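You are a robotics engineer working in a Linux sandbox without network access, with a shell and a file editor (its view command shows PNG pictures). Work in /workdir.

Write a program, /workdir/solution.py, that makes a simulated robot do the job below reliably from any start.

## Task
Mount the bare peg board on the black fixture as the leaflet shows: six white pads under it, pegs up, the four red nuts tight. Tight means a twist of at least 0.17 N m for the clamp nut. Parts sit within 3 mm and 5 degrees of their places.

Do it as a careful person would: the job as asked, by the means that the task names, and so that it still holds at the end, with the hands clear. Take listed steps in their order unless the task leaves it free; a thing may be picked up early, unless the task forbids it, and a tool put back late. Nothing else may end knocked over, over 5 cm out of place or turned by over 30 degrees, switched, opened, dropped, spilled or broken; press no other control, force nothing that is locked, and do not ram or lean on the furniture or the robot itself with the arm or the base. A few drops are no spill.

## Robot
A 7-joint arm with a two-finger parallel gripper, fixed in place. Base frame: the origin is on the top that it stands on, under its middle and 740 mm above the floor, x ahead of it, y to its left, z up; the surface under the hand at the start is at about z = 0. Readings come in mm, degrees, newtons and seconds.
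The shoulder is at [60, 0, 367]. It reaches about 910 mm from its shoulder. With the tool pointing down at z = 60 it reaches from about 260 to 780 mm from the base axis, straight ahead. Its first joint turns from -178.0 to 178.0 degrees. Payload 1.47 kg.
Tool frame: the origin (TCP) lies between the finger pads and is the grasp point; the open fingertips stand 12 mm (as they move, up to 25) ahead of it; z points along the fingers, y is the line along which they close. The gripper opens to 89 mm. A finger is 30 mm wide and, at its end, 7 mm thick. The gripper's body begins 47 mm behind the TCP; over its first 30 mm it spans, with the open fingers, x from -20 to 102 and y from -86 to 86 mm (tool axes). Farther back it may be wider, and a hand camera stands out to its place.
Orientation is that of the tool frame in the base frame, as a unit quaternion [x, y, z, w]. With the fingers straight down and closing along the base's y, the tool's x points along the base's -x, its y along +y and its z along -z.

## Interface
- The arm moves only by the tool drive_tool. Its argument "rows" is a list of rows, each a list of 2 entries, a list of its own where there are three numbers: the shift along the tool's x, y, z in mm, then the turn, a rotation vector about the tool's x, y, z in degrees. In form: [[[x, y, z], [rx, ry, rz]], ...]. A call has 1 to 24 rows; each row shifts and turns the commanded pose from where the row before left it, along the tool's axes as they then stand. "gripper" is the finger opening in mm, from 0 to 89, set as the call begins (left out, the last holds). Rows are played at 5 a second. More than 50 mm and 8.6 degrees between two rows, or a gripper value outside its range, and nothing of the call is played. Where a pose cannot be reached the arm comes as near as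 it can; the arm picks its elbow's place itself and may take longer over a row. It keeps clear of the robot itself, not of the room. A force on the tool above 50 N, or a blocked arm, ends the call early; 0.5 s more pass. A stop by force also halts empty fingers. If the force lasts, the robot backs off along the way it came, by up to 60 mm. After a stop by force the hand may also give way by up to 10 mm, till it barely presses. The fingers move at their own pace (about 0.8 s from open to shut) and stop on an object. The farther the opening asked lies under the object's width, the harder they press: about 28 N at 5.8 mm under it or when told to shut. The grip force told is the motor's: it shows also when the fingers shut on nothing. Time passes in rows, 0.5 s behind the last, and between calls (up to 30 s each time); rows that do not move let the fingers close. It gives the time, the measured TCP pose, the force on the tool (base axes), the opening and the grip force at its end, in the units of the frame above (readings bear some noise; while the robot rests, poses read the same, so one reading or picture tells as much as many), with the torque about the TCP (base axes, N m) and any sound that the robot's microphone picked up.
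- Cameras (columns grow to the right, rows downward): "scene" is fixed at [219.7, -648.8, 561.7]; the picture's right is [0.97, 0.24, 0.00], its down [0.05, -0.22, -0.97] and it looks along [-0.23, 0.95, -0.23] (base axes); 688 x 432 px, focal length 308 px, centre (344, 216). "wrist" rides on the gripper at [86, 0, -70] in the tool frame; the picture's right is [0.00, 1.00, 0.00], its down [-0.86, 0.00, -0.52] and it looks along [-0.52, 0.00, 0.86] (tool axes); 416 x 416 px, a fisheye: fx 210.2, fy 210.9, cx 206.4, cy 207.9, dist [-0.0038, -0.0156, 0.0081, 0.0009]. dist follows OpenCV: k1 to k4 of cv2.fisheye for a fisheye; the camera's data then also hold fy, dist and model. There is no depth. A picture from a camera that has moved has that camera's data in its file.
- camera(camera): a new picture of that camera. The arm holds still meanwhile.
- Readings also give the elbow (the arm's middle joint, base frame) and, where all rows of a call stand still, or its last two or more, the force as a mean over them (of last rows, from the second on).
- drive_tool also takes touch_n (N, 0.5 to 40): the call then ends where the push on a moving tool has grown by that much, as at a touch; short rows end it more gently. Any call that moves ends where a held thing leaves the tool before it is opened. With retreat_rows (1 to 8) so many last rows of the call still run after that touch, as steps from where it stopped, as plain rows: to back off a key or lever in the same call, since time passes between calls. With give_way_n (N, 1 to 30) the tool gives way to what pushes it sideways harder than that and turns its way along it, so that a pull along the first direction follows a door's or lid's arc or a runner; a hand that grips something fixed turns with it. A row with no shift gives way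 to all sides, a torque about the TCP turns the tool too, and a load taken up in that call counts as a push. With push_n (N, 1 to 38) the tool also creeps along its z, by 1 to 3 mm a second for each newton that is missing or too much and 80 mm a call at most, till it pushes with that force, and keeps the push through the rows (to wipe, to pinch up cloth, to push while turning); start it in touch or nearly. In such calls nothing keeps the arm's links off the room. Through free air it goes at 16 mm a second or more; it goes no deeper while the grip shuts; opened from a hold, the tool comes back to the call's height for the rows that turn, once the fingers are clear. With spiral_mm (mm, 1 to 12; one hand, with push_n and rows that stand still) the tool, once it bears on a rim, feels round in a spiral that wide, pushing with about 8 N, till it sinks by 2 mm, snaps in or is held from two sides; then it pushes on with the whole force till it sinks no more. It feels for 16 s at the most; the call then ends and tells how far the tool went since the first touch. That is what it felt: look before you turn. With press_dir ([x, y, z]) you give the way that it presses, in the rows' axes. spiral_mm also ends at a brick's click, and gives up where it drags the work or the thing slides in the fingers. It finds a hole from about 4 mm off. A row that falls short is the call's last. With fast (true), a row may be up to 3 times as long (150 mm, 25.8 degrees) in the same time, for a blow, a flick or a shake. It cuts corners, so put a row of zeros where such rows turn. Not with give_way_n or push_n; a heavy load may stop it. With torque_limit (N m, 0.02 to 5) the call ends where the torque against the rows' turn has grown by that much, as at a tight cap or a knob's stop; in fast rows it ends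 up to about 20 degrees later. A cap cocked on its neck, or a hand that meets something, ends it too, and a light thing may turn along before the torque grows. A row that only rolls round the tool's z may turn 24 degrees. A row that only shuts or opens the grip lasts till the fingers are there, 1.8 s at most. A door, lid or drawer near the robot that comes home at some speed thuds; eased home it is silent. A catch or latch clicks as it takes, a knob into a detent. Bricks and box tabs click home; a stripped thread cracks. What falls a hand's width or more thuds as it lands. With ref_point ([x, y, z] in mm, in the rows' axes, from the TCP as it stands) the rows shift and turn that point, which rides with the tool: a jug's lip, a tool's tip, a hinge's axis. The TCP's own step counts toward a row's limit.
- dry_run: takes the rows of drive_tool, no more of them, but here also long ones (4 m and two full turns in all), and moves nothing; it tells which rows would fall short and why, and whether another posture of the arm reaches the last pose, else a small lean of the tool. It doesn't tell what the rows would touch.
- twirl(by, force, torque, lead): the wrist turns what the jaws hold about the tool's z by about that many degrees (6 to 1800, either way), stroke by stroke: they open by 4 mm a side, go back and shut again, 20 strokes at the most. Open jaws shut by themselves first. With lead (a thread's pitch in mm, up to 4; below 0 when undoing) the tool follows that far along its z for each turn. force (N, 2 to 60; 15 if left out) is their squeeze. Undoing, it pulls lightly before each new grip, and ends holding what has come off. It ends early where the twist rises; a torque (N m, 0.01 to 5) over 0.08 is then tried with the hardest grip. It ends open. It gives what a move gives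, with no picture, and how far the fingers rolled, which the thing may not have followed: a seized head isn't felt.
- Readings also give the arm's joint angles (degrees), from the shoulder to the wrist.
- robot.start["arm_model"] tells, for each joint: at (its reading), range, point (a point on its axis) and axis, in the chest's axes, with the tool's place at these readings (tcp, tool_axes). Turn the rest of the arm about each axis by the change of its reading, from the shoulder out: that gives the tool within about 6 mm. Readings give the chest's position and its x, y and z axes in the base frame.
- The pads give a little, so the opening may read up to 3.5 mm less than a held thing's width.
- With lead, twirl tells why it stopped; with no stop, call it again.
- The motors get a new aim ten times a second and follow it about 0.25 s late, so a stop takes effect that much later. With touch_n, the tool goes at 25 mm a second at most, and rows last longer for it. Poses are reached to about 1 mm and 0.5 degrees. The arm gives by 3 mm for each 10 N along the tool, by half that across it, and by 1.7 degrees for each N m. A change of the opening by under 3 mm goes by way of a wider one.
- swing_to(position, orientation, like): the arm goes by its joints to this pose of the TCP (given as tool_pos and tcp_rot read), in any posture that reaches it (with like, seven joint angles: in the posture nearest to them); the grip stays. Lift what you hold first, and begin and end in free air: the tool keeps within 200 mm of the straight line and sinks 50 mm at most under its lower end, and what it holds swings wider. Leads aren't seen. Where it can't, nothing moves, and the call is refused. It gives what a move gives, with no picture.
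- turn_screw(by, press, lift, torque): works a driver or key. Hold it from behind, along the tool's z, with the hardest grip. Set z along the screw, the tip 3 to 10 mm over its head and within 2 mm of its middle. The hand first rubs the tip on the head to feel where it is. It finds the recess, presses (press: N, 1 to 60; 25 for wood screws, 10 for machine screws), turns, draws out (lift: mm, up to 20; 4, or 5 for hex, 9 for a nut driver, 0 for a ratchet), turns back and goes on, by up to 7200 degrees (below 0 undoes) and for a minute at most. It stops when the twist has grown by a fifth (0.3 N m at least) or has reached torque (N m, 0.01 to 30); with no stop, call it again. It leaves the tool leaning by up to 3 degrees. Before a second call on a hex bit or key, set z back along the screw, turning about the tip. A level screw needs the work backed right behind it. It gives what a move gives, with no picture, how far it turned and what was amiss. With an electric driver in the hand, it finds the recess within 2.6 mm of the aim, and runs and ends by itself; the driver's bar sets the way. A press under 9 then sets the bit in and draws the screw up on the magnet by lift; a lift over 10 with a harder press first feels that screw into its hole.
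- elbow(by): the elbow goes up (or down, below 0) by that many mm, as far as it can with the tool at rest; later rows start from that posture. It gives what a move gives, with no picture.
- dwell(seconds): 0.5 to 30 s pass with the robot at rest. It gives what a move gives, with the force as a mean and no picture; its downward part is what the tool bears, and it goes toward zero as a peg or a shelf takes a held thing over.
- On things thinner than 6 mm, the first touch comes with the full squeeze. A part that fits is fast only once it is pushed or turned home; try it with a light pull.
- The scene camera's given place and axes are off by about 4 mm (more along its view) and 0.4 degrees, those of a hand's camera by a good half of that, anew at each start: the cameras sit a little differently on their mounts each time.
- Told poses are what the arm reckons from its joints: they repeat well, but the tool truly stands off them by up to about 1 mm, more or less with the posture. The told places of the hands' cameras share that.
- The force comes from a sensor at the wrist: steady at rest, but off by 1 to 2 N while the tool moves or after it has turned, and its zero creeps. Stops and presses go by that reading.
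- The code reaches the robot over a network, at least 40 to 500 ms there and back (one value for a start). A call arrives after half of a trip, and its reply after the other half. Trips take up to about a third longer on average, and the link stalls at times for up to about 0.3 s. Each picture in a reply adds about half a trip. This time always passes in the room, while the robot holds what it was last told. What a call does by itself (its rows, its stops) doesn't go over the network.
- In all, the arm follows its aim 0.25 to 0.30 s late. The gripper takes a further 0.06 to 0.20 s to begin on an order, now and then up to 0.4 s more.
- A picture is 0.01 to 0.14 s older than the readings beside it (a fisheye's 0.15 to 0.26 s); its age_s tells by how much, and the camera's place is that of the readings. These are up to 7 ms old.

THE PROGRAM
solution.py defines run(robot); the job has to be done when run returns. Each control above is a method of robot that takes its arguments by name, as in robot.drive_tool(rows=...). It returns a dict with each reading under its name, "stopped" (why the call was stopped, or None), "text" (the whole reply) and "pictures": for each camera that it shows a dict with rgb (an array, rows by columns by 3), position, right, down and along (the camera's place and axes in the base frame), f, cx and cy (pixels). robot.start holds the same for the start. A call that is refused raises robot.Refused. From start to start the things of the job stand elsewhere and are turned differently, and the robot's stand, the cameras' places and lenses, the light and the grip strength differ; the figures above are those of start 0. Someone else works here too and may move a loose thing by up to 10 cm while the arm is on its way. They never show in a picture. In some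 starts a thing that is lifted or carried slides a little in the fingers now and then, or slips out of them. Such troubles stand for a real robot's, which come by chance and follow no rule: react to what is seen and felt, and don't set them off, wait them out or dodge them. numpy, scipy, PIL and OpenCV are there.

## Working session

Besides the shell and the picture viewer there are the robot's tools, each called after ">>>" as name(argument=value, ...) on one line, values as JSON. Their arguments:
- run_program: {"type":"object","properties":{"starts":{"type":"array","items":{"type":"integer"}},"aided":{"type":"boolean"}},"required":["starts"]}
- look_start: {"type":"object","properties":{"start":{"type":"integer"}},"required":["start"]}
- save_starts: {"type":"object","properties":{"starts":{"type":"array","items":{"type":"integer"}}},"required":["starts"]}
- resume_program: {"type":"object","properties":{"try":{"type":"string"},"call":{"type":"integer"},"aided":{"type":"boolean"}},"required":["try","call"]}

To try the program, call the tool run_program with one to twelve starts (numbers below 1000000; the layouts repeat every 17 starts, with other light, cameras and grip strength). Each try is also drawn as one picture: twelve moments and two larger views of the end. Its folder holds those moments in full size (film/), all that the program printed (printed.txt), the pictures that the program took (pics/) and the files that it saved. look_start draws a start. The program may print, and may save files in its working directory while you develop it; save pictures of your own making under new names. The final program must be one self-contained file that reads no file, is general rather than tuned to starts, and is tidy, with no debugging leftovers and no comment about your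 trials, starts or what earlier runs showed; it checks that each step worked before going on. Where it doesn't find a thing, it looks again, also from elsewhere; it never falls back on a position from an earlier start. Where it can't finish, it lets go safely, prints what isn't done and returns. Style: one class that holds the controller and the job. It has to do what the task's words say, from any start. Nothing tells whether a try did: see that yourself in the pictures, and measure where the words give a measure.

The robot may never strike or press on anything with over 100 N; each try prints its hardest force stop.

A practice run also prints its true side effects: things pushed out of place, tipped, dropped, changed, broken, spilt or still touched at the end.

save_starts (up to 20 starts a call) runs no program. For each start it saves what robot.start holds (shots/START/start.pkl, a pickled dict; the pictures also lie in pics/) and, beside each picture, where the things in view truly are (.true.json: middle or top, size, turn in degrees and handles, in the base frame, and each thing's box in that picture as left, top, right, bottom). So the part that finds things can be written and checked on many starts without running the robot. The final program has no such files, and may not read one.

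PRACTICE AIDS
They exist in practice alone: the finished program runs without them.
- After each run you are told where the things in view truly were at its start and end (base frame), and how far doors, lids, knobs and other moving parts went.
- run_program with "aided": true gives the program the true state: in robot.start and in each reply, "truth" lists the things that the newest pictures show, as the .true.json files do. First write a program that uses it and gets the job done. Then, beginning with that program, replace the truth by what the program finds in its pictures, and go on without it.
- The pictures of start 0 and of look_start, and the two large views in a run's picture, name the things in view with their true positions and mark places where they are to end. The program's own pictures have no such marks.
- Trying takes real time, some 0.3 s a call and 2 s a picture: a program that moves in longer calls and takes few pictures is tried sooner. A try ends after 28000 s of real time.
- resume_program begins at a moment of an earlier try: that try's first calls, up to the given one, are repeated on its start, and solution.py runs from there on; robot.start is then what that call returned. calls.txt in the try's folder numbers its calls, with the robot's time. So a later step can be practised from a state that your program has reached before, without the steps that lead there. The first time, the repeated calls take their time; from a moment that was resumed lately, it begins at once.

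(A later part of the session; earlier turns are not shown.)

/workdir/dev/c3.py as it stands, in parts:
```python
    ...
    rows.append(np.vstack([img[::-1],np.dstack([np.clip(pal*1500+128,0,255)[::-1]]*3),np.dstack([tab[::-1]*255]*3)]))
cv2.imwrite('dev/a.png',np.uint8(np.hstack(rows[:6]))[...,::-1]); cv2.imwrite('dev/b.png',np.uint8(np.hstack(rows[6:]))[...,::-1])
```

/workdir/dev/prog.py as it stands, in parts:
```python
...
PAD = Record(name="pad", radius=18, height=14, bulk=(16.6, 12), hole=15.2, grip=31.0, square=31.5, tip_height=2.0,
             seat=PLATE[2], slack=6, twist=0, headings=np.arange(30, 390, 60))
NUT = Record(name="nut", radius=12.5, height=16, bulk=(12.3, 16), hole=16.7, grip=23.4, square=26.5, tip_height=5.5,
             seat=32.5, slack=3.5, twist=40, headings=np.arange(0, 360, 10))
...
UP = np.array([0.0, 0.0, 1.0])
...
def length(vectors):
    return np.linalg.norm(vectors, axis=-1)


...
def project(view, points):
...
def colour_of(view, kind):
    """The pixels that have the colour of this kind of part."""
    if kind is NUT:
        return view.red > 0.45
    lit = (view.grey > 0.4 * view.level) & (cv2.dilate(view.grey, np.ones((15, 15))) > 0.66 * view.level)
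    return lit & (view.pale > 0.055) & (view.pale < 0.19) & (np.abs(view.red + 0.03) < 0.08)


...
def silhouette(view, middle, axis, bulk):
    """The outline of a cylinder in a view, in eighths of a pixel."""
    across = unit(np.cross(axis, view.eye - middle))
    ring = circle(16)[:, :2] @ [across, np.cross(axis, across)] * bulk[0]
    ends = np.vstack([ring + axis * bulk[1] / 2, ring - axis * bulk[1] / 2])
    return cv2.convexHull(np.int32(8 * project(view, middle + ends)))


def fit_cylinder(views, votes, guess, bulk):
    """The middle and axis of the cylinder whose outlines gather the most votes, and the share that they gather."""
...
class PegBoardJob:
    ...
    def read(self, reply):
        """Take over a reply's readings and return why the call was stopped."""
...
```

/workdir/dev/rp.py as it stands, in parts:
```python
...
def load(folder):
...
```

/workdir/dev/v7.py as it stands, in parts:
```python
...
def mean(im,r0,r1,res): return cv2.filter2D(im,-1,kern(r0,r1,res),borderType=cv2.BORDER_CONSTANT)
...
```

```bash
cd /workdir && python3 - <<'E'
import pickle,numpy as np
np.set_printoptions(precision=2,suppress=True)
L=pickle.load(open('/workdir/runs/020_start22/log.pkl','rb'))
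for k in (195,196,197,198): print(k,np.array(L[k][1]['rows']).reshape(-1,6)[:3]); print(L[k][2]['text']); print()
E
grep -h -A4 "spiral_mm" runs/0{18,20}*/printed.txt | grep -A4 "spiral_mm.*\] *$" | cut -c1-200
```

```text
195 [[ 0.   -0.    1.31  0.   -0.    0.  ]
 [ 0.   -0.    1.31  0.    0.    0.  ]
 [ 0.   -0.    1.31  0.    0.    0.  ]]
time: 297.2
tool_pos: [495.6, 345.4, 69.5]
tcp_rot: [0.767, 0.642, 0.001, 0.001]
ft_force: [-0.5, -0.7, 0.7]
moment: [0.1, -0.08, 0.0]
width: 25.0
grip_force: 27.6
joint angles: [43.9, 39.7, -5.7, 107.1, 6.4, 33.4, -45.7]
elbow: [226.9, 154.0, 559.2]
joints allow a turn about the tool's z of: [250.0, -170.0]
chest position: [-0.1, 0.1, 367.2]
chest axes: [[1.0, 0.0, 0.0], [0.0, 1.0, 0.0], [0.0, 0.0, 1.0]]
stopped in row 8: the force on the tool changed by as much as was asked; the commanded pose now lies on the row's line, as far along as the tool got

196 [[0 0 0 0 0 0]
 [0 0 0 0 0 0]
 [0 0 0 0 0 0]]
time: 315.0
tool_pos: [493.8, 344.5, 62.3]
tcp_rot: [0.767, 0.641, 0.013, 0.001]
ft_force: [0.5, -4.5, 14.2]
mean force: [-0.16, -0.07, 7.55]
moment: [0.01, -0.12, -0.01]
width: 23.0
grip_force: 27.9
joint angles: [42.6, 39.7, -4.2, 109.1, 5.2, 29.9, -44.8]
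elbow: [230.1, 150.9, 559.0]
joints allow a turn about the tool's z of: [250.0, -170.0]
the tool went since the first touch: [-0.7, -1.5, -1.0]
chest position: [-0.2, -0.0, 367.2]
chest axes: [[1.0, 0.0, 0.0002], [0.0, 1.0, 0.0002], [-0.0002, -0.0002, 1.0]]

197 [[0 0 0 0 0 0]
 [0 0 0 0 0 0]
 [0 0 0 0 0 0]]
time: 317.5
tool_pos: [493.8, 344.4, 62.3]
tcp_rot: [0.767, 0.641, 0.014, 0.0]
ft_force: [-0.2, -0.3, -0.4]
mean force: [-0.19, -0.19, -0.3]
moment: [0.05, -0.02, 0.0]
width: 33.1
grip_force: 0.1
joint angles: [42.5, 39.7, -4.1, 109.1, 5.2, 29.9, -44.9]
elbow: [230.1, 150.9, 559.0]
joints allow a turn about the tool's z of: [250.0, -170.0]
chest position: [-0.1, 0.1, 367.2]
chest axes: [[1.0, 0.0, 0.0], [0.0, 1.0, 0.0], [0.0, 0.0, 1.0]]

198 [[ 0.02  0.02 -1.07  0.    0.   -0.  ]
 [ 0.02  0.02 -1.07  0.    0.    0.  ]
 [ 0.    0.    0.   -0.   -0.    0.  ]]
time: 318.7
tool_pos: [488.8, 346.1, 56.0]
tcp_rot: [0.764, 0.645, 0.009, -0.001]
ft_force: [0.7, 0.4, 1.0]
moment: [-0.09, -0.06, 0.0]
width: 33.5
grip_force: 0.7
joint angles: [42.6, 40.3, -3.8, 109.1, 5.1, 29.6, -44.9]
elbow: [230.9, 152.9, 556.1]
joints allow a turn about the tool's z of: [250.0, -170.0]
chest position: [-0.1, 0.1, 367.2]
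chest axes: [[1.0, 0.0, 0.0], [0.0, 1.0, 0.0], [0.0, 0.0, 1.0]]
stopped in row 3: the force on the tool changed by as much as was asked; the commanded pose now lies on the row's line, as far along as the tool got

    #174 drive 3 {'push_n': 8, 'spiral_mm': 4} t=285.2 p=[326.2, 345.6, 39.0] w=30.8 g=28.1 F=[11.2, 8.1, 3.5] j=[44, 30, 6, 135, -12, 14, 30]   
<feel_down True 
    #175 drive 5 {'gripper': 43.0} t=287.7 p=[326.3, 345.7, 39.0] w=43.2 g=0.1 F=[0.2, -0.2, -0.3] j=[44, 30, 6, 135, -12, 14, 30]   
    #176 drive 4  t=289.1 p=[316.5, 338.9, 67.7] w=43.2 g=0.0 F=[0.1, -0.2, -0.3] j=[43, 24, 8, 137, -10, 19, 29]   
>thread_on pad (84, -56)
--
    #196 drive 3 {'push_n': 8, 'spiral_mm': 4} t=315.0 p=[493.8, 344.5, 62.3] w=23.0 g=27.9 F=[0.5, -4.5, 14.2] j=[43, 40, -4, 109, 5, 30, -45]   
<feel_down True 
>tighten
    #197 drive 5 {'gripper': 33.4} t=317.5 p=[493.8, 344.4, 62.3] w=33.1 g=0.1 F=[-0.2, -0.3, -0.4] j=[42, 40, -4, 109, 5, 30, -45]   
    #198 drive 3 {'touch_n': 3} t=318.7 p=[488.8, 346.1, 56.0] w=33.5 g=0.7 F=[0.7, 0.4, 1.0] j=[43, 40, -4, 109, 5, 30, -45] stopped in row 3: the force on the tool changed by as much as was asked; t
--
    #263 drive 3 {'push_n': 8, 'spiral_mm': 4} t=578.5 p=[325.8, 233.8, 62.0] w=23.1 g=27.8 F=[-0.1, 2.1, 5.5] j=[27, 18, 10, 152, -19, 11, -23]   
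<feel_down True 
>tighten
    #264 drive 5 {'gripper': 33.4} t=580.8 p=[325.8, 233.8, 61.9] w=33.2 g=0.1 F=[0.1, 0.0, -0.1] j=[27, 18, 10, 152, -19, 11, -23]   
    #265 drive 3 {'touch_n': 3} t=582.2 p=[324.3, 231.2, 60.7] w=33.2 g=0.1 F=[0.0, 0.1, -0.2] j=[28, 18, 10, 152, -19, 11, -23]   
```

```bash
cd /workdir && python3 - <<'E'
import pickle,numpy as np
L=pickle.load(open('/workdir/runs/020_start22/log.pkl','rb'))
d=[e for e in L if e[0]=='dry_run']
print(d[5][2])
import collections,glob
c=collections.Counter()
for f in glob.glob('/workdir/runs/*/log.pkl'):
    for e in pickle.load(open(f,'rb')):
        if e[1] and 'spiral_mm' in e[1]: c[e[2]['stopped']]+=1
for k,v in c.items(): print(v,k)
E
sed -n 190,200p runs/020_start22/calls.txt | cut -c1-150; grep -l "#174 drive 3 {'push_n'" runs/*/printed.txt
```

```text
{'stopped': None, 'text': 'every row is in reach', 'every row is in reach': '', 'truth': [{'name': 'spacer pad', 'centre': [346.0, 168.0, 7.0], 'size': [31.0, 36.0, 14.0], 'yaw': 129.0, 'tilt': 0, 'foot_top_z': [0.0, 14.0]}, {'name': 'spacer pad', 'centre': [242.0, 143.0, 7.0], 'size': [31.0, 36.0, 14.0], 'yaw': 32.0, 'tilt': 0, 'foot_top_z': [0.0, 14.0]}, {'name': 'spacer pad', 'centre': [166.0, 247.0, 7.0], 'size': [31.0, 36.0, 14.0], 'yaw': 129.0, 'tilt': 0, 'foot_top_z': [0.0, 14.0]}, {'name': 'spacer pad', 'centre': [239.0, 376.0, 7.0], 'size': [31.0, 36.0, 14.0], 'yaw': 77.0, 'tilt': 0, 'foot_top_z': [0.0, 14.0]}, {'name': 'spacer pad', 'centre': [481.0, 112.0, 7.0], 'size': [31.0, 36.0, 14.0], 'yaw': -27.0, 'tilt': 0, 'foot_top_z': [0.0, 14.0]}, {'name': 'spacer pad', 'centre': [240.0, 226.0, 7.0], 'size': [31.0, 36.0, 14.0], 'yaw': -126.0, 'tilt': 0, 'foot_top_z': [0.0, 14.0]}, {'name': 'bare peg board', 'centre': [685.0, 290.0, 47.0], 'size': [223.0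, 167.0, 7.0], 'yaw': 0.0, 'tilt': 0, 'foot_top_z': [43.0, 50.0]}, {'name': 'clamp nut', 'centre': [308.0, 419.0, 8.0], 'size': [25.0, 25.0, 16.0], 'yaw': -129.0, 'tilt': 0, 'foot_top_z': [0.0, 16.0]}, {'name': 'clamp nut', 'centre': [610.0, 431.0, 8.0], 'size': [25.0, 25.0, 16.0], 'yaw': 11.0, 'tilt': 0, 'foot_top_z': [0.0, 16.0]}, {'name': 'clamp nut', 'centre': [425.0, 398.0, 8.0], 'size': [25.0, 25.0, 16.0], 'yaw': -29.0, 'tilt': 0, 'foot_top_z': [0.0, 16.0]}, {'name': 'clamp nut', 'centre': [571.0, 309.0, 8.0], 'size': [25.0, 25.0, 16.0], 'yaw': -24.0, 'tilt': 0, 'foot_top_z': [0.0, 16.0]}, {'name': 'fixture leaflet', 'centre': [386.0, 571.0, 133.0], 'size': [420.0, 193.0, 265.0], 'yaw': 0.0, 'tilt': 0, 'foot_top_z': [0.0, 265.0]}, {'name': 'four-stud bridge', 'centre': [20.0, 335.0, 12.0], 'size': [13.0, 98.0, 10.0], 'yaw': 0.0, 'tilt': 0, 'foot_top_z': [7.0, 17.0]}, {'name': 'brown led block', 'centre': [20.0, 215.0, 13.0], 'size': [22.0, 78.0, 12.0], 'yaw': 0.0, 'tilt': 0, 'foot_top_z': [7.0, 20.0]}], 'pictures': {}}
25 stopped in row 3: it sank and bears again, or is held from two sides; the commanded pose is now the measured one
4 None
190 289.9 s dry_run
191 292.7 s drive_tool
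192 293.6 s drive_tool
193 293.7 s camera
194 294.9 s drive_tool
195 297.2 s drive_tool
196 315.0 s drive_tool
197 317.5 s drive_tool
198 318.7 s drive_tool
199 384.5 s twirl
200 386.1 s drive_tool
runs/018_start16/printed.txt
```

```bash
cd /workdir && cat > dev/t_sync.py <<'E'
import numpy as np
S=[[0,0,0],[0,0,0]]
def show(n,o): print(n,o['time'],o['tool_pos'],o['tcp_rot'],o['ft_force'],o['width'],o['stopped']); return o
def run(robot):
    show('start',robot.start)
    try:
        if MODE=='give': show('give',robot.drive_tool(rows=[S]*5,give_way_n=1))
        if MODE=='elbow': show('elbow',robot.elbow(by=1))
        if MODE=='dwell': show('dwell',robot.dwell(seconds=0.5))
        if MODE=='push': show('push',robot.drive_tool(rows=[S]*3,push_n=3))
        if MODE=='spiral': show('spiral',robot.drive_tool(rows=[S]*3,push_n=8,spiral_mm=1))
        if MODE=='swing': show('swing',robot.swing_to(position=robot.start['tool_pos'],orientation=robot.start['tcp_rot'],like=robot.start['joint angles']))
    except robot.Refused as x: print('refused',x)
    show('open',robot.drive_tool(rows=[S]*5,gripper=70))
    show('up',robot.drive_tool(rows=[[[0,0,-30],[0,0,0]],S]))
E
(echo "MODE='give'"; cat dev/t_sync.py) > solution.py
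```

```text
(no output)
```

>>> resume_program(try="020_start22", call=196, aided=true)

```text
start 22: the program ran to its end; ended at 320 s after 3 calls; force stops 0; side effects: none; picture: runs/021_start22/film.png
truly, at the start (base frame, mm): spacer pad middle [346.0, 168.0, 7.0], turned 129.0 degrees; spacer pad middle [242.0, 143.0, 7.0], turned 32.0 degrees; spacer pad middle [166.0, 247.0, 7.0], turned 129.0 degrees; spacer pad middle [239.0, 376.0, 7.0], turned 77.0 degrees; spacer pad middle [481.0, 112.0, 7.0], turned -27.0 degrees; spacer pad middle [240.0, 226.0, 7.0], turned -126.0 degrees; bare peg board middle [685.0, 290.0, 47.0], turned 0.0 degrees; clamp nut middle [308.0, 419.0, 8.0], turned -129.0 degrees; clamp nut middle [610.0, 431.0, 8.0], turned 11.0 degrees; clamp nut middle [425.0, 398.0, 8.0], turned -29.0 degrees; clamp nut middle [571.0, 309.0, 8.0], turned -24.0 degrees
truly, at the end (base frame, mm): spacer pad middle [326.0, 346.0, 19.0], turned 60.0 degrees; spacer pad middle [326.0, 234.0, 19.0], turned 0.0 degrees; spacer pad middle [494.0, 234.0, 19.0], turned 121.0 degrees; spacer pad middle [382.0, 290.0, 19.0], turned 61.0 degrees; spacer pad middle [438.0, 290.0, 19.0], turned 0.0 degrees; spacer pad middle [494.0, 346.0, 19.0], turned -119.0 degrees; bare peg board middle [409.0, 290.0, 26.0], turned 0.0 degrees; clamp nut middle [308.0, 419.0, 8.0], turned -129.0 degrees; clamp nut middle [610.0, 431.0, 8.0], turned 11.0 degrees; clamp nut middle [425.0, 398.0, 8.0], turned -29.0 degrees; clamp nut middle [494.0, 346.0, 40.0], turned 12.0 degrees; fixture leaflet middle [386.0, 571.0, 133.0], turned 0.0 degrees
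start 315.0 [493.7, 344.3, 62.3] [0.767, 0.641, 0.013, 0.001] [0.5, -4.5, 14.2] 23.0 None
give 316.7 [493.7, 344.3, 62.3] [0.768, 0.641, 0.012, 0.001] [0.8, -4.4, 14.2] 23.0 None
open 319.3 [493.6, 344.6, 62.1] [0.768, 0.641, 0.012, 0.001] [0.2, 0.4, 0.1] 69.8 None
up 320.4 [486.6, 345.5, 83.9] [0.765, 0.644, 0.008, -0.001] [0.0, 0.2, 0.4] 69.8 None
```

```bash
cd /workdir && (echo "MODE='push'"; cat dev/t_sync.py) > solution.py
```

```text
(no output)
```

>>> resume_program(try="020_start22", call=196, aided=true)

```text
start 22: the program ran to its end; ended at 320 s after 3 calls; force stops 0; side effects: none; picture: runs/022_start22/film.png
truly, at the start (base frame, mm): spacer pad middle [346.0, 168.0, 7.0], turned 129.0 degrees; spacer pad middle [242.0, 143.0, 7.0], turned 32.0 degrees; spacer pad middle [166.0, 247.0, 7.0], turned 129.0 degrees; spacer pad middle [239.0, 376.0, 7.0], turned 77.0 degrees; spacer pad middle [481.0, 112.0, 7.0], turned -27.0 degrees; spacer pad middle [240.0, 226.0, 7.0], turned -126.0 degrees; bare peg board middle [685.0, 290.0, 47.0], turned 0.0 degrees; clamp nut middle [308.0, 419.0, 8.0], turned -129.0 degrees; clamp nut middle [610.0, 431.0, 8.0], turned 11.0 degrees; clamp nut middle [425.0, 398.0, 8.0], turned -29.0 degrees; clamp nut middle [571.0, 309.0, 8.0], turned -24.0 degrees
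truly, at the end (base frame, mm): spacer pad middle [326.0, 346.0, 19.0], turned 60.0 degrees; spacer pad middle [326.0, 234.0, 19.0], turned 0.0 degrees; spacer pad middle [494.0, 234.0, 19.0], turned 121.0 degrees; spacer pad middle [382.0, 290.0, 19.0], turned 61.0 degrees; spacer pad middle [438.0, 290.0, 19.0], turned 0.0 degrees; spacer pad middle [494.0, 346.0, 19.0], turned -119.0 degrees; bare peg board middle [409.0, 290.0, 26.0], turned 0.0 degrees; clamp nut middle [308.0, 419.0, 8.0], turned -129.0 degrees; clamp nut middle [610.0, 431.0, 8.0], turned 11.0 degrees; clamp nut middle [425.0, 398.0, 8.0], turned -29.0 degrees; clamp nut middle [494.0, 346.0, 40.0], turned 13.0 degrees; fixture leaflet middle [386.0, 571.0, 133.0], turned 0.0 degrees
start 315.0 [493.7, 344.3, 62.3] [0.767, 0.641, 0.013, 0.001] [0.5, -4.5, 14.2] 23.0 None
push 316.3 [493.7, 344.3, 62.4] [0.767, 0.641, 0.012, 0.001] [6.1, -0.3, 1.7] 23.0 None
open 318.9 [493.4, 344.7, 62.1] [0.768, 0.641, 0.011, 0.0] [-0.4, 0.0, -0.1] 69.8 None
up 320.0 [486.9, 345.3, 89.9] [0.765, 0.644, 0.007, -0.002] [0.2, -0.1, 0.1] 69.8 None
```

```bash
cd /workdir && (echo "MODE='elbow'"; cat dev/t_sync.py) > solution.py
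```

```text
(no output)
```

>>> resume_program(try="020_start22", call=196, aided=true)

```text
start 22: the program ran to its end; ended at 320 s after 3 calls; force stops 0; side effects: none; picture: runs/023_start22/film.png
truly, at the start (base frame, mm): spacer pad middle [346.0, 168.0, 7.0], turned 129.0 degrees; spacer pad middle [242.0, 143.0, 7.0], turned 32.0 degrees; spacer pad middle [166.0, 247.0, 7.0], turned 129.0 degrees; spacer pad middle [239.0, 376.0, 7.0], turned 77.0 degrees; spacer pad middle [481.0, 112.0, 7.0], turned -27.0 degrees; spacer pad middle [240.0, 226.0, 7.0], turned -126.0 degrees; bare peg board middle [685.0, 290.0, 47.0], turned 0.0 degrees; clamp nut middle [308.0, 419.0, 8.0], turned -129.0 degrees; clamp nut middle [610.0, 431.0, 8.0], turned 11.0 degrees; clamp nut middle [425.0, 398.0, 8.0], turned -29.0 degrees; clamp nut middle [571.0, 309.0, 8.0], turned -24.0 degrees
truly, at the end (base frame, mm): spacer pad middle [326.0, 346.0, 19.0], turned 60.0 degrees; spacer pad middle [326.0, 234.0, 19.0], turned 0.0 degrees; spacer pad middle [494.0, 234.0, 19.0], turned 121.0 degrees; spacer pad middle [382.0, 290.0, 19.0], turned 61.0 degrees; spacer pad middle [438.0, 290.0, 19.0], turned 0.0 degrees; spacer pad middle [494.0, 346.0, 19.0], turned -119.0 degrees; bare peg board middle [409.0, 290.0, 26.0], turned 0.0 degrees; clamp nut middle [308.0, 419.0, 8.0], turned -129.0 degrees; clamp nut middle [610.0, 431.0, 8.0], turned 11.0 degrees; clamp nut middle [425.0, 398.0, 8.0], turned -29.0 degrees; clamp nut middle [494.0, 346.0, 40.0], turned 12.0 degrees; fixture leaflet middle [386.0, 571.0, 133.0], turned 0.0 degrees
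start 315.0 [493.7, 344.3, 62.3] [0.767, 0.641, 0.013, 0.001] [0.5, -4.5, 14.2] 23.0 None
elbow 316.0 [493.7, 344.3, 62.3] [0.767, 0.641, 0.012, 0.001] [0.6, -4.5, 14.0] 23.0 None
open 318.6 [493.5, 344.7, 62.1] [0.768, 0.641, 0.012, 0.001] [-0.4, 0.0, -0.2] 69.8 None
up 319.7 [487.3, 345.7, 83.3] [0.765, 0.644, 0.009, -0.004] [-0.3, 0.1, 0.3] 69.8 None
```

```bash
cd /workdir && (echo "MODE='swing'"; cat dev/t_sync.py) > solution.py
```

```text
(no output)
```

>>> resume_program(try="020_start22", call=196, aided=true)

```text
start 22: the program ran to its end; ended at 319 s after 3 calls; force stops 0; side effects: none; picture: runs/024_start22/film.png
truly, at the start (base frame, mm): spacer pad middle [346.0, 168.0, 7.0], turned 129.0 degrees; spacer pad middle [242.0, 143.0, 7.0], turned 32.0 degrees; spacer pad middle [166.0, 247.0, 7.0], turned 129.0 degrees; spacer pad middle [239.0, 376.0, 7.0], turned 77.0 degrees; spacer pad middle [481.0, 112.0, 7.0], turned -27.0 degrees; spacer pad middle [240.0, 226.0, 7.0], turned -126.0 degrees; bare peg board middle [685.0, 290.0, 47.0], turned 0.0 degrees; clamp nut middle [308.0, 419.0, 8.0], turned -129.0 degrees; clamp nut middle [610.0, 431.0, 8.0], turned 11.0 degrees; clamp nut middle [425.0, 398.0, 8.0], turned -29.0 degrees; clamp nut middle [571.0, 309.0, 8.0], turned -24.0 degrees
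truly, at the end (base frame, mm): spacer pad middle [326.0, 346.0, 19.0], turned 60.0 degrees; spacer pad middle [326.0, 234.0, 19.0], turned 0.0 degrees; spacer pad middle [494.0, 234.0, 19.0], turned 121.0 degrees; spacer pad middle [382.0, 290.0, 19.0], turned 61.0 degrees; spacer pad middle [438.0, 290.0, 19.0], turned 0.0 degrees; spacer pad middle [494.0, 346.0, 19.0], turned -119.0 degrees; bare peg board middle [409.0, 290.0, 26.0], turned 0.0 degrees; clamp nut middle [308.0, 419.0, 8.0], turned -129.0 degrees; clamp nut middle [610.0, 431.0, 8.0], turned 11.0 degrees; clamp nut middle [425.0, 398.0, 8.0], turned -29.0 degrees; clamp nut middle [494.0, 346.0, 40.0], turned 12.0 degrees; fixture leaflet middle [386.0, 571.0, 133.0], turned 0.0 degrees
start 315.0 [493.7, 344.3, 62.3] [0.767, 0.641, 0.013, 0.001] [0.5, -4.5, 14.2] 23.0 None
swing 315.9 [493.7, 344.3, 62.3] [0.767, 0.641, 0.013, 0.001] [-0.2, 0.5, 0.3] 23.0 None
open 318.1 [493.8, 343.8, 62.1] [0.768, 0.641, 0.013, 0.001] [0.0, -0.2, -0.3] 69.8 None
up 319.2 [492.9, 343.9, 92.5] [0.768, 0.641, 0.013, 0.001] [-0.2, -0.1, 0.2] 69.8 None
```

```bash
cd /workdir && grep -c fit_cylinder runs/*/printed.txt | grep -v ":0"; ls runs/019_start13 runs/016_start6 runs/017_start2; grep -h "fit_cyl" runs/01[4-9]*/printed.txt | cut -c1-150; grep "fit_cyl" runs/020_start17/printed.txt | wc -l; cat dev/t_flip.py | head -60
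```

```text
runs/016_start2/printed.txt:2
runs/016_start6/printed.txt:3
runs/017_start2/printed.txt:3
runs/017_start3/printed.txt:2
runs/018_start16/printed.txt:1
runs/018_start2/printed.txt:4
runs/020_start17/printed.txt:42
runs/020_start25/printed.txt:1
runs/020_start26/printed.txt:2
runs/016_start6:
calls.txt
film
film.png
log.pkl
pics
printed.txt
solution.py

runs/017_start2:
calls.txt
film
film.png
log.pkl
pics
printed.txt
solution.py

runs/019_start13:
calls.txt
film
film.png
pics
printed.txt
solution.py
  fit_cylinder [231.  410.1  10. ] -> [232.6 409.6  11.7] [-46.  88. -12.] 0.81
  fit_cylinder [315.  224.1  22. ] -> [395.1 222.7  13.4] [  7. -54. -84.] 0.0
  fit_cylinder [594.5 -62.   10. ] -> [594.7 -63.2  11.6] [ 54. -84.  12.] 0.82
  fit_cylinder [ 280.5 -250.    10. ] -> [ 277.  -248.8   17.2] [ 98.   8. -16.] 0.58
  fit_cylinder [ 276.5 -232.    10. ] -> [ 274.6 -233.3   16.9] [-98. -13.  12.] 0.58
  fit_cylinder [231.2 408.1  10. ] -> [232.  408.5  11.6] [ 47. -87.  12.] 0.81
  fit_cylinder [589.2 218.1  59.9] -> [587.6 251.3   6.5] [-30.  89.  34.] 0.5
  fit_cylinder [591.2 218.1  59.9] -> [587.9 251.2   7.7] [57. 82.  3.] 0.51
  fit_cylinder [307. 277.  22.] -> [352.6 229.8 -44. ] [ 33. -83. -45.] 0.4
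  fit_cylinder [361. 249.  22.] -> [394.4 198.4  -3.8] [-42. -83. -37.] 0.57
  fit_cylinder [286.1 496.5  10. ] -> [304.3 490.2  67.6] [  2.  98. -20.] 0.41
  fit_cylinder [230.9 407.9  10. ] -> [231.1 409.4  11.3] [ 48. -87.  12.] 0.8
  fit_cylinder [586.9 217.9  60.2] -> [587.4 251.2   8.2] [-24.  93.  28.] 0.51
  fit_cylinder [588.9 217.9  60.2] -> [588.3 252.7   5.7] [ 16.  30. -94.] 0.46
  fit_cylinder [610.9 127.9  10. ] -> [609.1 127.9  12.4] [96. 25. -9.] 0.77
42

def _test(self):
    self.survey()
    spot = self.spot
    for kind in (NUT, PAD):
        print('=========== make it upside down', kind.name)
        state = dict(fake=True)
        def faked(view, k):
            parts = spot(view, k)
            for p in parts:
                if state['fake'] and k is kind: p.axis = -UP
            return parts
        self.spot = faked
        for _ in range(4):
            self.pick(kind)
            if self.held: break
        state['fake'] = False
        for p in self.loose: p.axis = UP
        self.spot = spot
        self.set_aside()
        self.fetch(kind)
        print('=========== fetched', kind.name)
        self.snap()
        self.held.ready = False
        self.set_aside(); a = self.astray; self.astray = None
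        for sh in circle(3) * 60:
            self.stand_before(a.point + sh, (150, 190)); self.look()
def _run(self):
    try: _test(self)
    finally: self.leave()
PegBoardJob.run = _run
```

```bash
cd /workdir && cat > dev/s1.py <<'E'
exec(open('dev/rp.py').read())
S=[]
for f in ['016_start2','016_start6','017_start2','017_start3','018_start16','018_start2','020_start17','020_start25','020_start26']:
    j,L,cams,V=load('runs/'+f)
    seen=[]; kind=None
    for line in open(f'runs/{f}/printed.txt'):
        m=re.match(r'\s+#(\d+) camera',line)
        if m: seen.append(int(m[1]))
        if line.startswith('>inspect'): kind=line.split()[1]; seen=[]
        m=re.match(r'\s+fit_cylinder \[(.*?)\]',line)
        if m:
            guess=np.array(m[1].split(),float); ks=seen[-3:] 
            vs=[V(k) for k in ks]; vs=[v for v in vs if length(v.eye[:2]-guess[:2])<150]
            truth=[t for v in vs for t in v.truth if kind in t['name']]
            d=min([(length(np.array(t['centre'])[:2]-guess[:2]),t['centre'],t['tilt']) for t in truth] or [(999,0,0)])
            others={tuple(t['centre']) for t in truth if t['tilt']<3}
            for v in vs: v.reply=None
            S.append(dict(f=f,ks=ks,kind=kind,guess=guess,views=vs,true=d,others=others,ground=0))
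            print(f,ks,kind,guess,len(vs),d)
pickle.dump(S,open('dev/strays.pkl','wb'))
E
python3 dev/s1.py; ls -la dev/strays.pkl
```

```text
016_start2 [70, 74, 78] nut [231.  410.1  10. ] 3 (np.float64(0.10000000000002274), [231.0, 410.0, 12.0], 90)
016_start2 [139, 143, 150] pad [315.  224.1  22. ] 3 (np.float64(40.6252384608386), [275.0, 217.0, 7.0], 0)
016_start6 [66, 70, 74] nut [594.5 -62.   10. ] 3 (np.float64(1.5), [596.0, -62.0, 12.0], 90)
016_start6 [139, 143, 147] pad [ 280.5 -250.    10. ] 3 (999, 0, 0)
016_start6 [186, 193, 200] pad [ 276.5 -232.    10. ] 3 (999, 0, 0)
017_start2 [70, 74, 78] nut [231.2 408.1  10. ] 3 (np.float64(0.9219544457292641), [231.0, 409.0, 12.0], 90)
017_start2 [115, 119, 123] nut [589.2 218.1  59.9] 3 (np.float64(32.9734741875951), [587.0, 251.0, 8.0], 0)
017_start2 [127, 131, 135] nut [591.2 218.1  59.9] 3 (np.float64(33.167001673349986), [587.0, 251.0, 8.0], 0)
017_start3 [128, 132, 136] pad [307. 277.  22.] 3 (np.float64(47.01063709417264), [326.0, 234.0, 19.0], 0)
017_start3 [140, 144, 148] pad [361. 249.  22.] 3 (np.float64(38.07886552931954), [326.0, 234.0, 19.0], 0)
018_start16 [188, 192, 196] pad [286.1 496.5  10. ] 3 (np.float64(129.8917241397619), [158.0, 518.0, 7.0], 0)
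018_start2 [70, 74, 78] nut [230.9 407.9  10. ] 3 (np.float64(2.2847319317591954), [230.0, 410.0, 12.0], 90)
018_start2 [115, 119, 123] nut [586.9 217.9  60.2] 3 (np.float64(33.10015105705712), [587.0, 251.0, 8.0], 0)
018_start2 [127, 131, 135] nut [588.9 217.9  60.2] 3 (np.float64(33.15448687583627), [587.0, 251.0, 8.0], 0)
018_start2 [156, 160, 164] nut [610.9 127.9  10. ] 3 (np.float64(2.195449840009992), [609.0, 129.0, 12.0], 90)
020_start17 [160, 164, 168] pad [228.4 244.   10. ] 3 (np.float64(2.561249694973136), [230.0, 242.0, 15.0], 90)
020_start17 [196, 200, 204] pad [354.4 168.   22. ] 3 (np.float64(26.880476186258328), [376.0, 184.0, 19.0], 0)
020_start17 [212, 216, 220] pad [ 488.4 -174.    10. ] 3 (np.float64(375.2302759639739), [376.0, 184.0, 19.0], 0)
020_start17 [224, 228, 232] pad [ 350.4 -174.    10. ] 3 (np.float64(358.91414015053795), [376.0, 184.0, 19.0], 0)
020_start17 [255, 259, 263] pad [760.4 270.   59.3] 3 (np.float64(217.83929856662684), [544.0, 295.0, 19.0], 0)
020_start17 [305, 309, 313] pad [448.4 432.   10. ] 3 (np.float64(153.6032551738406), [377.0, 296.0, 19.0], 0)
020_start17 [321, 325, 329] pad [668.4 466.   10. ] 3 (np.float64(211.46243165158202), [544.0, 295.0, 19.0], 0)
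020_start17 [341, 345, 349] pad [632.8 472.8  10. ] 3 (np.float64(198.74174196680474), [544.0, 295.0, 19.0], 0)
020_start17 [357, 361, 365] pad [620.8 476.8  10. ] 3 (np.float64(197.35622614956944), [544.0, 295.0, 19.0], 0)
020_start17 [369, 373, 377] pad [796.8 468.8  10. ] 3 (np.float64(306.78050785537204), [544.0, 295.0, 19.0], 0)
020_start17 [393, 397, 401] pad [720.4 300.   59.3] 3 (np.float64(176.47084745079), [544.0, 295.0, 19.0], 0)
020_start17 [419, 423, 427] pad [532.4 170.   22. ] 3 (np.float64(82.89366682684509), [488.0, 240.0, 19.0], 0)
020_start17 [443, 447, 451] pad [568.4 174.   22. ] 3 (np.float64(104.0199980772928), [488.0, 240.0, 19.0], 0)
020_start17 [459, 463, 467] pad [704.4 206.   59.3] 3 (np.float64(183.437073679232), [544.0, 295.0, 19.0], 0)
020_start17 [479, 483, 487] pad [684.4 190.   59.3] 3 (np.float64(175.32016427097025), [544.0, 295.0, 19.0], 0)
020_start17 [517, 521, 525] pad [684.4 170.   59.3] 3 (np.float64(187.98180763041935), [544.0, 295.0, 19.0], 0)
020_start17 [555, 559, 563] pad [682.4 168.   59.3] 3 (np.float64(187.83918653997625), [544.0, 295.0, 19.0], 0)
020_start17 [571, 575, 579] pad [736.4 166.   59.3] 3 (np.float64(231.64360556682757), [544.0, 295.0, 19.0], 0)
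020_start17 [592, 596, 600] pad [ 300.4 -172.    10. ] 3 (np.float64(363.93867615300246), [376.0, 184.0, 19.0], 0)
020_start17 [605, 609, 613] pad [ 238.4 -172.    10. ] 3 (np.float64(381.6670800580003), [376.0, 184.0, 19.0], 0)
020_start17 [625, 629, 633] pad [ 14.4 396.   10. ] 3 (np.float64(264.9516182249129), [230.0, 242.0, 15.0], 90)
020_start17 [648, 652, 656] pad [-45.6 470.8  10. ] 3 (np.float64(358.1965940653261), [230.0, 242.0, 15.0], 90)
020_start17 [660, 664, 668] pad [-99.6 270.8  10. ] 3 (np.float64(330.85585985440855), [230.0, 242.0, 15.0], 90)
020_start17 [694, 699, 703] pad [-100.6  250.5   10. ] 2 (np.float64(330.70925297003714), [230.0, 242.0, 15.0], 90)
020_start17 [707, 711, 715] pad [-98.6 322.5  10. ] 3 (np.float64(338.3167302986951), [230.0, 242.0, 15.0], 90)
020_start17 [758, 762, 766] pad [-125.6  498.    10. ] 3 (np.float64(438.16362240605963), [230.0, 242.0, 15.0], 90)
020_start17 [794, 798, 802] pad [458.4 162.   22. ] 3 (np.float64(82.34658462862924), [432.0, 240.0, 19.0], 0)
020_start17 [814, 818, 822] pad [228.4 240.   10. ] 3 (np.float64(2.561249694973136), [230.0, 242.0, 15.0], 90)
020_start17 [833, 837, 841] pad [642.4 474.   10. ] 3 (np.float64(204.2634573290093), [544.0, 295.0, 19.0], 0)
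020_start17 [845, 849, 853] pad [644.4 294.   59.3] 3 (np.float64(100.40497995617547), [544.0, 295.0, 19.0], 0)
020_start17 [873, 877, 881] pad [ 364.4 -174.    10. ] 3 (np.float64(358.1878836588418), [376.0, 184.0, 19.0], 0)
020_start17 [908, 912, 916] pad [ 14.4 396.   10. ] 3 (np.float64(264.9516182249129), [230.0, 242.0, 15.0], 90)
020_start17 [920, 924, 928] pad [-95.6 322.   10. ] 3 (np.float64(335.28399902172487), [230.0, 242.0, 15.0], 90)
020_start17 [948, 952, 956] pad [682.4 170.   59.3] 3 (np.float64(186.49278806431093), [544.0, 295.0, 19.0], 0)
020_start17 [986, 990, 994] pad [680.4 170.   59.3] 3 (np.float64(185.01340491975168), [544.0, 295.0, 19.0], 0)
020_start17 [1002, 1006, 1010] pad [934.4  46.   10. ] 3 (np.float64(463.04768652915214), [544.0, 295.0, 19.0], 0)
020_start17 [1014, 1018, 1022] pad [926.4 -98.   10. ] 3 (np.float64(548.3418276950975), [544.0, 295.0, 19.0], 0)
020_start17 [1030, 1034, 1038] pad [694.4 208.   59.3] 3 (np.float64(173.750280575313), [544.0, 295.0, 19.0], 0)
020_start17 [1082, 1086, 1090] pad [792.4 266.   59.3] 3 (np.float64(250.08710482549873), [544.0, 295.0, 19.0], 0)
020_start17 [1126, 1130, 1134] pad [648.4 174.   59.3] 3 (np.float64(159.81351632449613), [544.0, 295.0, 19.0], 0)
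020_start17 [1138, 1142, 1146] pad [560.4 174.   22. ] 3 (np.float64(97.96815809231077), [488.0, 240.0, 19.0], 0)
020_start17 [1175, 1187, 1192] pad [226.4 236.   10. ] 3 (np.float64(6.997142273814357), [230.0, 242.0, 15.0], 90)
020_start25 [146, 150, 154] pad [259.9 485.   10. ] 3 (np.float64(170.7958137660288), [116.0, 393.0, 7.0], 0)
020_start26 [177, 181, 185] pad [-89.4 496.4  10. ] 3 (np.float64(293.1605703364625), [74.0, 253.0, 7.0], 0)
020_start26 [189, 193, 197] pad [-153.4  280.4   10. ] 3 (np.float64(229.04479911144023), [74.0, 253.0, 7.0], 0)
-rw-r--r-- 1 agent agent 1115705310 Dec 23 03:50 dev/strays.pkl
```

```bash
cd /workdir && df -h . | tail -1; cat > dev/s2.py <<'E'
exec(open('dev/rp.py').read())
S=pickle.load(open('dev/strays.pkl','rb'))
tiles=[]
for n,s in enumerate(S):
    kind=PAD if s['kind']=='pad' else NUT
    votes=[]
    for v in s['views']:
        vo=np.float32(v.valid*(2*colour_of(v,kind)-1))
        for c in s['others']: cv2.fillConvexPoly(vo,silhouette(v,np.array(c),UP,(kind.radius+2,kind.height+3)),0,shift=3)
        votes.append(vo)
    mid,top,share=fit_cylinder(s['views'],votes,s['guess'],kind.bulk)
    halo=[];sh=[];row=[]
    for v,vo in zip(s['views'],votes):
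        def mask(b): return cv2.fillConvexPoly(np.zeros_like(vo),silhouette(v,mid,top,b),1,shift=3)>0
        inner=mask(kind.bulk); ring=mask(np.add(kind.bulk,(12,24)))&~mask(np.add(kind.bulk,(4,8)))
        halo.append((vo[ring]>0).mean() if ring.any() else 9); sh.append(vo[inner].mean() if inner.any() else -9)
        im=v.rgb.copy(); im[vo>0]=im[vo>0]*0.7+[0,70,0]; cv2.polylines(im,[silhouette(v,mid,top,kind.bulk)],True,(255,0,255),1,shift=3)
        row.append(cv2.getRectSubPix(im,(90,90),tuple(np.clip(project(v,mid),0,415))))
    while len(row)<3: row.append(np.zeros((90,90,3)))
    t=np.uint8(np.clip(np.hstack(row),0,255)).copy(); cv2.putText(t,str(n),(2,12),0,0.5,(255,255,0)); tiles.append(t)
    print(n,s['f'],s['kind'],'TRUE' if s['true'][0]<8 else '    ',mid.round(),round(share,2),np.array(sh),np.array(halo),'moved',length(mid-s['guess']).round())
while len(tiles)%6: tiles.append(np.zeros_like(tiles[0]))
cv2.imwrite('dev/a.png',np.vstack([np.hstack(tiles[k:k+6]) for k in range(0,len(tiles),6)])[...,::-1])
E
python3 dev/s2.py
```

```text
/dev/vda        252G  3.8G   78G   5% /
0 016_start2 nut TRUE [233. 410.  11.] 0.81 [0.85 0.88 0.73] [0. 0. 0.] moved 2.0
1 016_start2 pad      [ 382.   25. -255.] 0.0 [-1.   -0.21 -1.  ] [0. 0. 0.] moved 347.0
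2 016_start6 nut TRUE [595. -63.  12.] 0.82 [0.86 0.91 0.71] [0. 0. 0.] moved 2.0
3 016_start6 pad      [ 277. -249.   18.] 0.55 [0.67 0.4  0.72] [0. 0. 0.] moved 9.0
4 016_start6 pad      [ 275. -234.   17.] 0.61 [0.56 0.65 0.57] [0. 0. 0.] moved 7.0
5 017_start2 nut TRUE [232. 409.  11.] 0.81 [0.82 0.89 0.73] [0. 0. 0.] moved 2.0
6 017_start2 nut      [587. 251.  10.] 0.0 [0. 0. 0.] [0. 0. 0.] moved 60.0
7 017_start2 nut      [587. 251.   2.] 0.0 [-0.  0.  0.] [0. 0. 0.] moved 66.0
8 017_start3 pad      [  713.   827. -1659.] 0.0 [-1.  -1.  -0.5] [0. 0. 0.] moved 1815.0
9 017_start3 pad      [300. 242.  33.] 0.0 [-0.8  -0.81 -0.48] [0.   0.04 0.  ] moved 62.0
10 018_start16 pad      [295. 497.  57.] 0.42 [0.02 0.89 0.21] [0.22 0.52 0.31] moved 48.0
11 018_start2 nut TRUE [231. 409.  11.] 0.8 [0.82 0.87 0.73] [0. 0. 0.] moved 2.0
12 018_start2 nut      [586. 251.   0.] 0.0 [0. 0. 0.] [0. 0. 0.] moved 69.0
13 018_start2 nut      [587. 251.   9.] 0.0 [0. 0. 0.] [0. 0. 0.] moved 61.0
14 018_start2 nut TRUE [609. 128.  11.] 0.77 [0.77 0.71 0.87] [0. 0. 0.] moved 2.0
15 020_start17 pad TRUE [229. 242.  15.] 0.34 [0.36 0.76 0.07] [0. 0. 0.] moved 5.0
16 020_start17 pad      [379. 188.   9.] 0.0 [-0.01  0.    0.  ] [0. 0. 0.] moved 34.0
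17 020_start17 pad      [ 488. -191.   56.] 0.85 [1.   0.85 0.81] [1.   0.58 0.65] moved 49.0
18 020_start17 pad      [ 354. -190.   56.] 0.86 [1.   0.76 0.87] [0.99 0.68 0.62] moved 49.0
19 020_start17 pad      [763. 253.  75.] 0.62 [0.95 0.89 0.11] [0.8  0.63 0.49] moved 23.0
20 020_start17 pad      [ 560.  591. -280.] 0.0 [-1.   -1.   -0.84] [0.   0.   0.22] moved 350.0
21 020_start17 pad      [693. 477.  18.] 0.81 [0.77 0.97 0.7 ] [0.49 0.63 0.63] moved 28.0
22 020_start17 pad      [661. 479.  20.] 0.83 [0.75 0.84 0.93] [0.55 0.68 0.65] moved 30.0
23 020_start17 pad      [653. 477.  19.] 0.8 [0.55 0.89 0.97] [0.55 0.38 0.53] moved 33.0
24 020_start17 pad      [781. 467.  37.] 0.89 [0.99 0.92 0.77] [0.21 0.26 0.21] moved 32.0
25 020_start17 pad      [715. 269.  64.] 0.8 [0.82 0.93 0.66] [0.53 0.66 0.54] moved 32.0
26 020_start17 pad      [ 531.   82. -174.] 0.86 [ 0.86 -1.   -1.  ] [0.25 0.   0.  ] moved 214.0
27 020_start17 pad      [ 542.   99. -145.] 0.9 [ 0.9 -1.  -1. ] [0.17 0.   0.  ] moved 185.0
28 020_start17 pad      [733. 257. 167.] 0.84 [ 0.31 -9.    0.  ] [0.09 9.   0.  ] moved 122.0
29 020_start17 pad      [702. 221.  78.] 0.66 [0.95 0.48 0.45] [0.47 0.72 0.41] moved 40.0
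30 020_start17 pad      [703. 205.  56.] 0.51 [0.65 0.51 0.41] [0.48 0.31 0.39] moved 39.0
31 020_start17 pad      [700. 201.  30.] 0.58 [0.57 0.7  0.39] [0.47 0.36 0.24] moved 47.0
32 020_start17 pad      [727. 205.  24.] 0.46 [ 0.81  0.37 -0.36] [0.55 0.5  0.25] moved 54.0
33 020_start17 pad      [ 298. -193.   51.] 0.93 [1.   0.91 0.92] [0.98 0.7  0.63] moved 46.0
34 020_start17 pad      [ 222. -197.   37.] 0.84 [0.98 1.   0.18] [0.86 0.78 0.54] moved 40.0
35 020_start17 pad      [ 14. 392.   6.] 0.07 [ 0.18 -0.16  0.12] [0.09 0.07 0.07] moved 6.0
36 020_start17 pad      [ -87.  340. -370.] 0.76 [ 0.76 -1.   -1.  ] [0.34 0.   0.  ] moved 404.0
37 020_start17 pad      [-83. 305. 117.] 0.99 [ 0.98 -0.82 -0.14] [0.1  0.04 0.61] moved 114.0
38 020_start17 pad      [-90. 300. 156.] 0.99 [ 0.44 -0.5 ] [0.02 0.22] moved 154.0
39 020_start17 pad      [-113.  309.   44.] 0.97 [0.98 0.98 0.94] [0.91 0.63 0.55] moved 39.0
40 020_start17 pad      [-311.  510. -347.] 0.0 [-0.82 -1.   -1.  ] [0.03 0.   0.  ] moved 402.0
41 020_start17 pad      [ 613.  277. -182.] 0.0 [-1.   -0.99 -0.7 ] [0.   0.   0.08] moved 280.0
42 020_start17 pad TRUE [230. 242.  14.] 0.25 [ 0.4   0.72 -0.14] [0. 0. 0.] moved 5.0
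43 020_start17 pad      [646. 488.  54.] 0.2 [-0.64  0.81 -0.03] [0.07 0.51 0.33] moved 46.0
44 020_start17 pad      [691. 270.  40.] 0.72 [0.83 0.76 0.53] [0.51 0.54 0.47] moved 56.0
45 020_start17 pad      [ 367. -209.    7.] 0.86 [1.  1.  0.5] [1.   0.97 0.56] moved 36.0
46 020_start17 pad      [ 16. 389.  15.] 0.14 [ 0.43 -0.2   0.14] [0.12 0.1  0.06] moved 9.0
47 020_start17 pad      [-112.  310.   41.] 0.95 [0.89 0.98 0.97] [0.56 0.6  0.55] moved 37.0
48 020_start17 pad      [701. 205.  53.] 0.57 [0.77 0.58 0.4 ] [0.49 0.34 0.44] moved 40.0
49 020_start17 pad      [705. 201.  36.] 0.8 [0.79 0.76 0.84] [0.53 0.32 0.59] moved 46.0
50 020_start17 pad      [932.  28.  67.] 0.62 [1.   0.61 0.5 ] [0.82 0.6  0.41] moved 60.0
51 020_start17 pad      [ 925. -112.   55.] 0.73 [0.96 0.76 0.37] [0.66 0.54 0.37] moved 48.0
52 020_start17 pad      [707. 225.  81.] 0.72 [0.98 0.75 0.39] [0.47 0.8  0.38] moved 30.0
53 020_start17 pad      [769. 255.  71.] 0.79 [0.96 0.88 0.5 ] [0.77 0.58 0.36] moved 28.0
54 020_start17 pad      [1038.  158. -838.] 0.93 [ 0.91  0.96 -1.  ] [0.87 0.   0.  ] moved 979.0
55 020_start17 pad      [ 550.  100. -142.] 0.95 [ 0.95 -1.   -1.  ] [0.18 0.   0.  ] moved 180.0
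56 020_start17 pad TRUE [230. 242.  15.] 0.72 [0.51 0.86 0.81] [0. 0. 0.] moved 9.0
57 020_start25 pad      [263. 496.  26.] 0.17 [-0.31  0.85 -0.36] [0.22 0.48 0.27] moved 20.0
58 020_start26 pad      [-93. 523.  68.] 0.86 [0.86 0.91 0.67] [0.49 0.58 0.64] moved 64.0
59 020_start26 pad      [-147.  308.   98.] 0.61 [0.7  0.17 0.52] [0.33 0.5  0.56] moved 92.0
```

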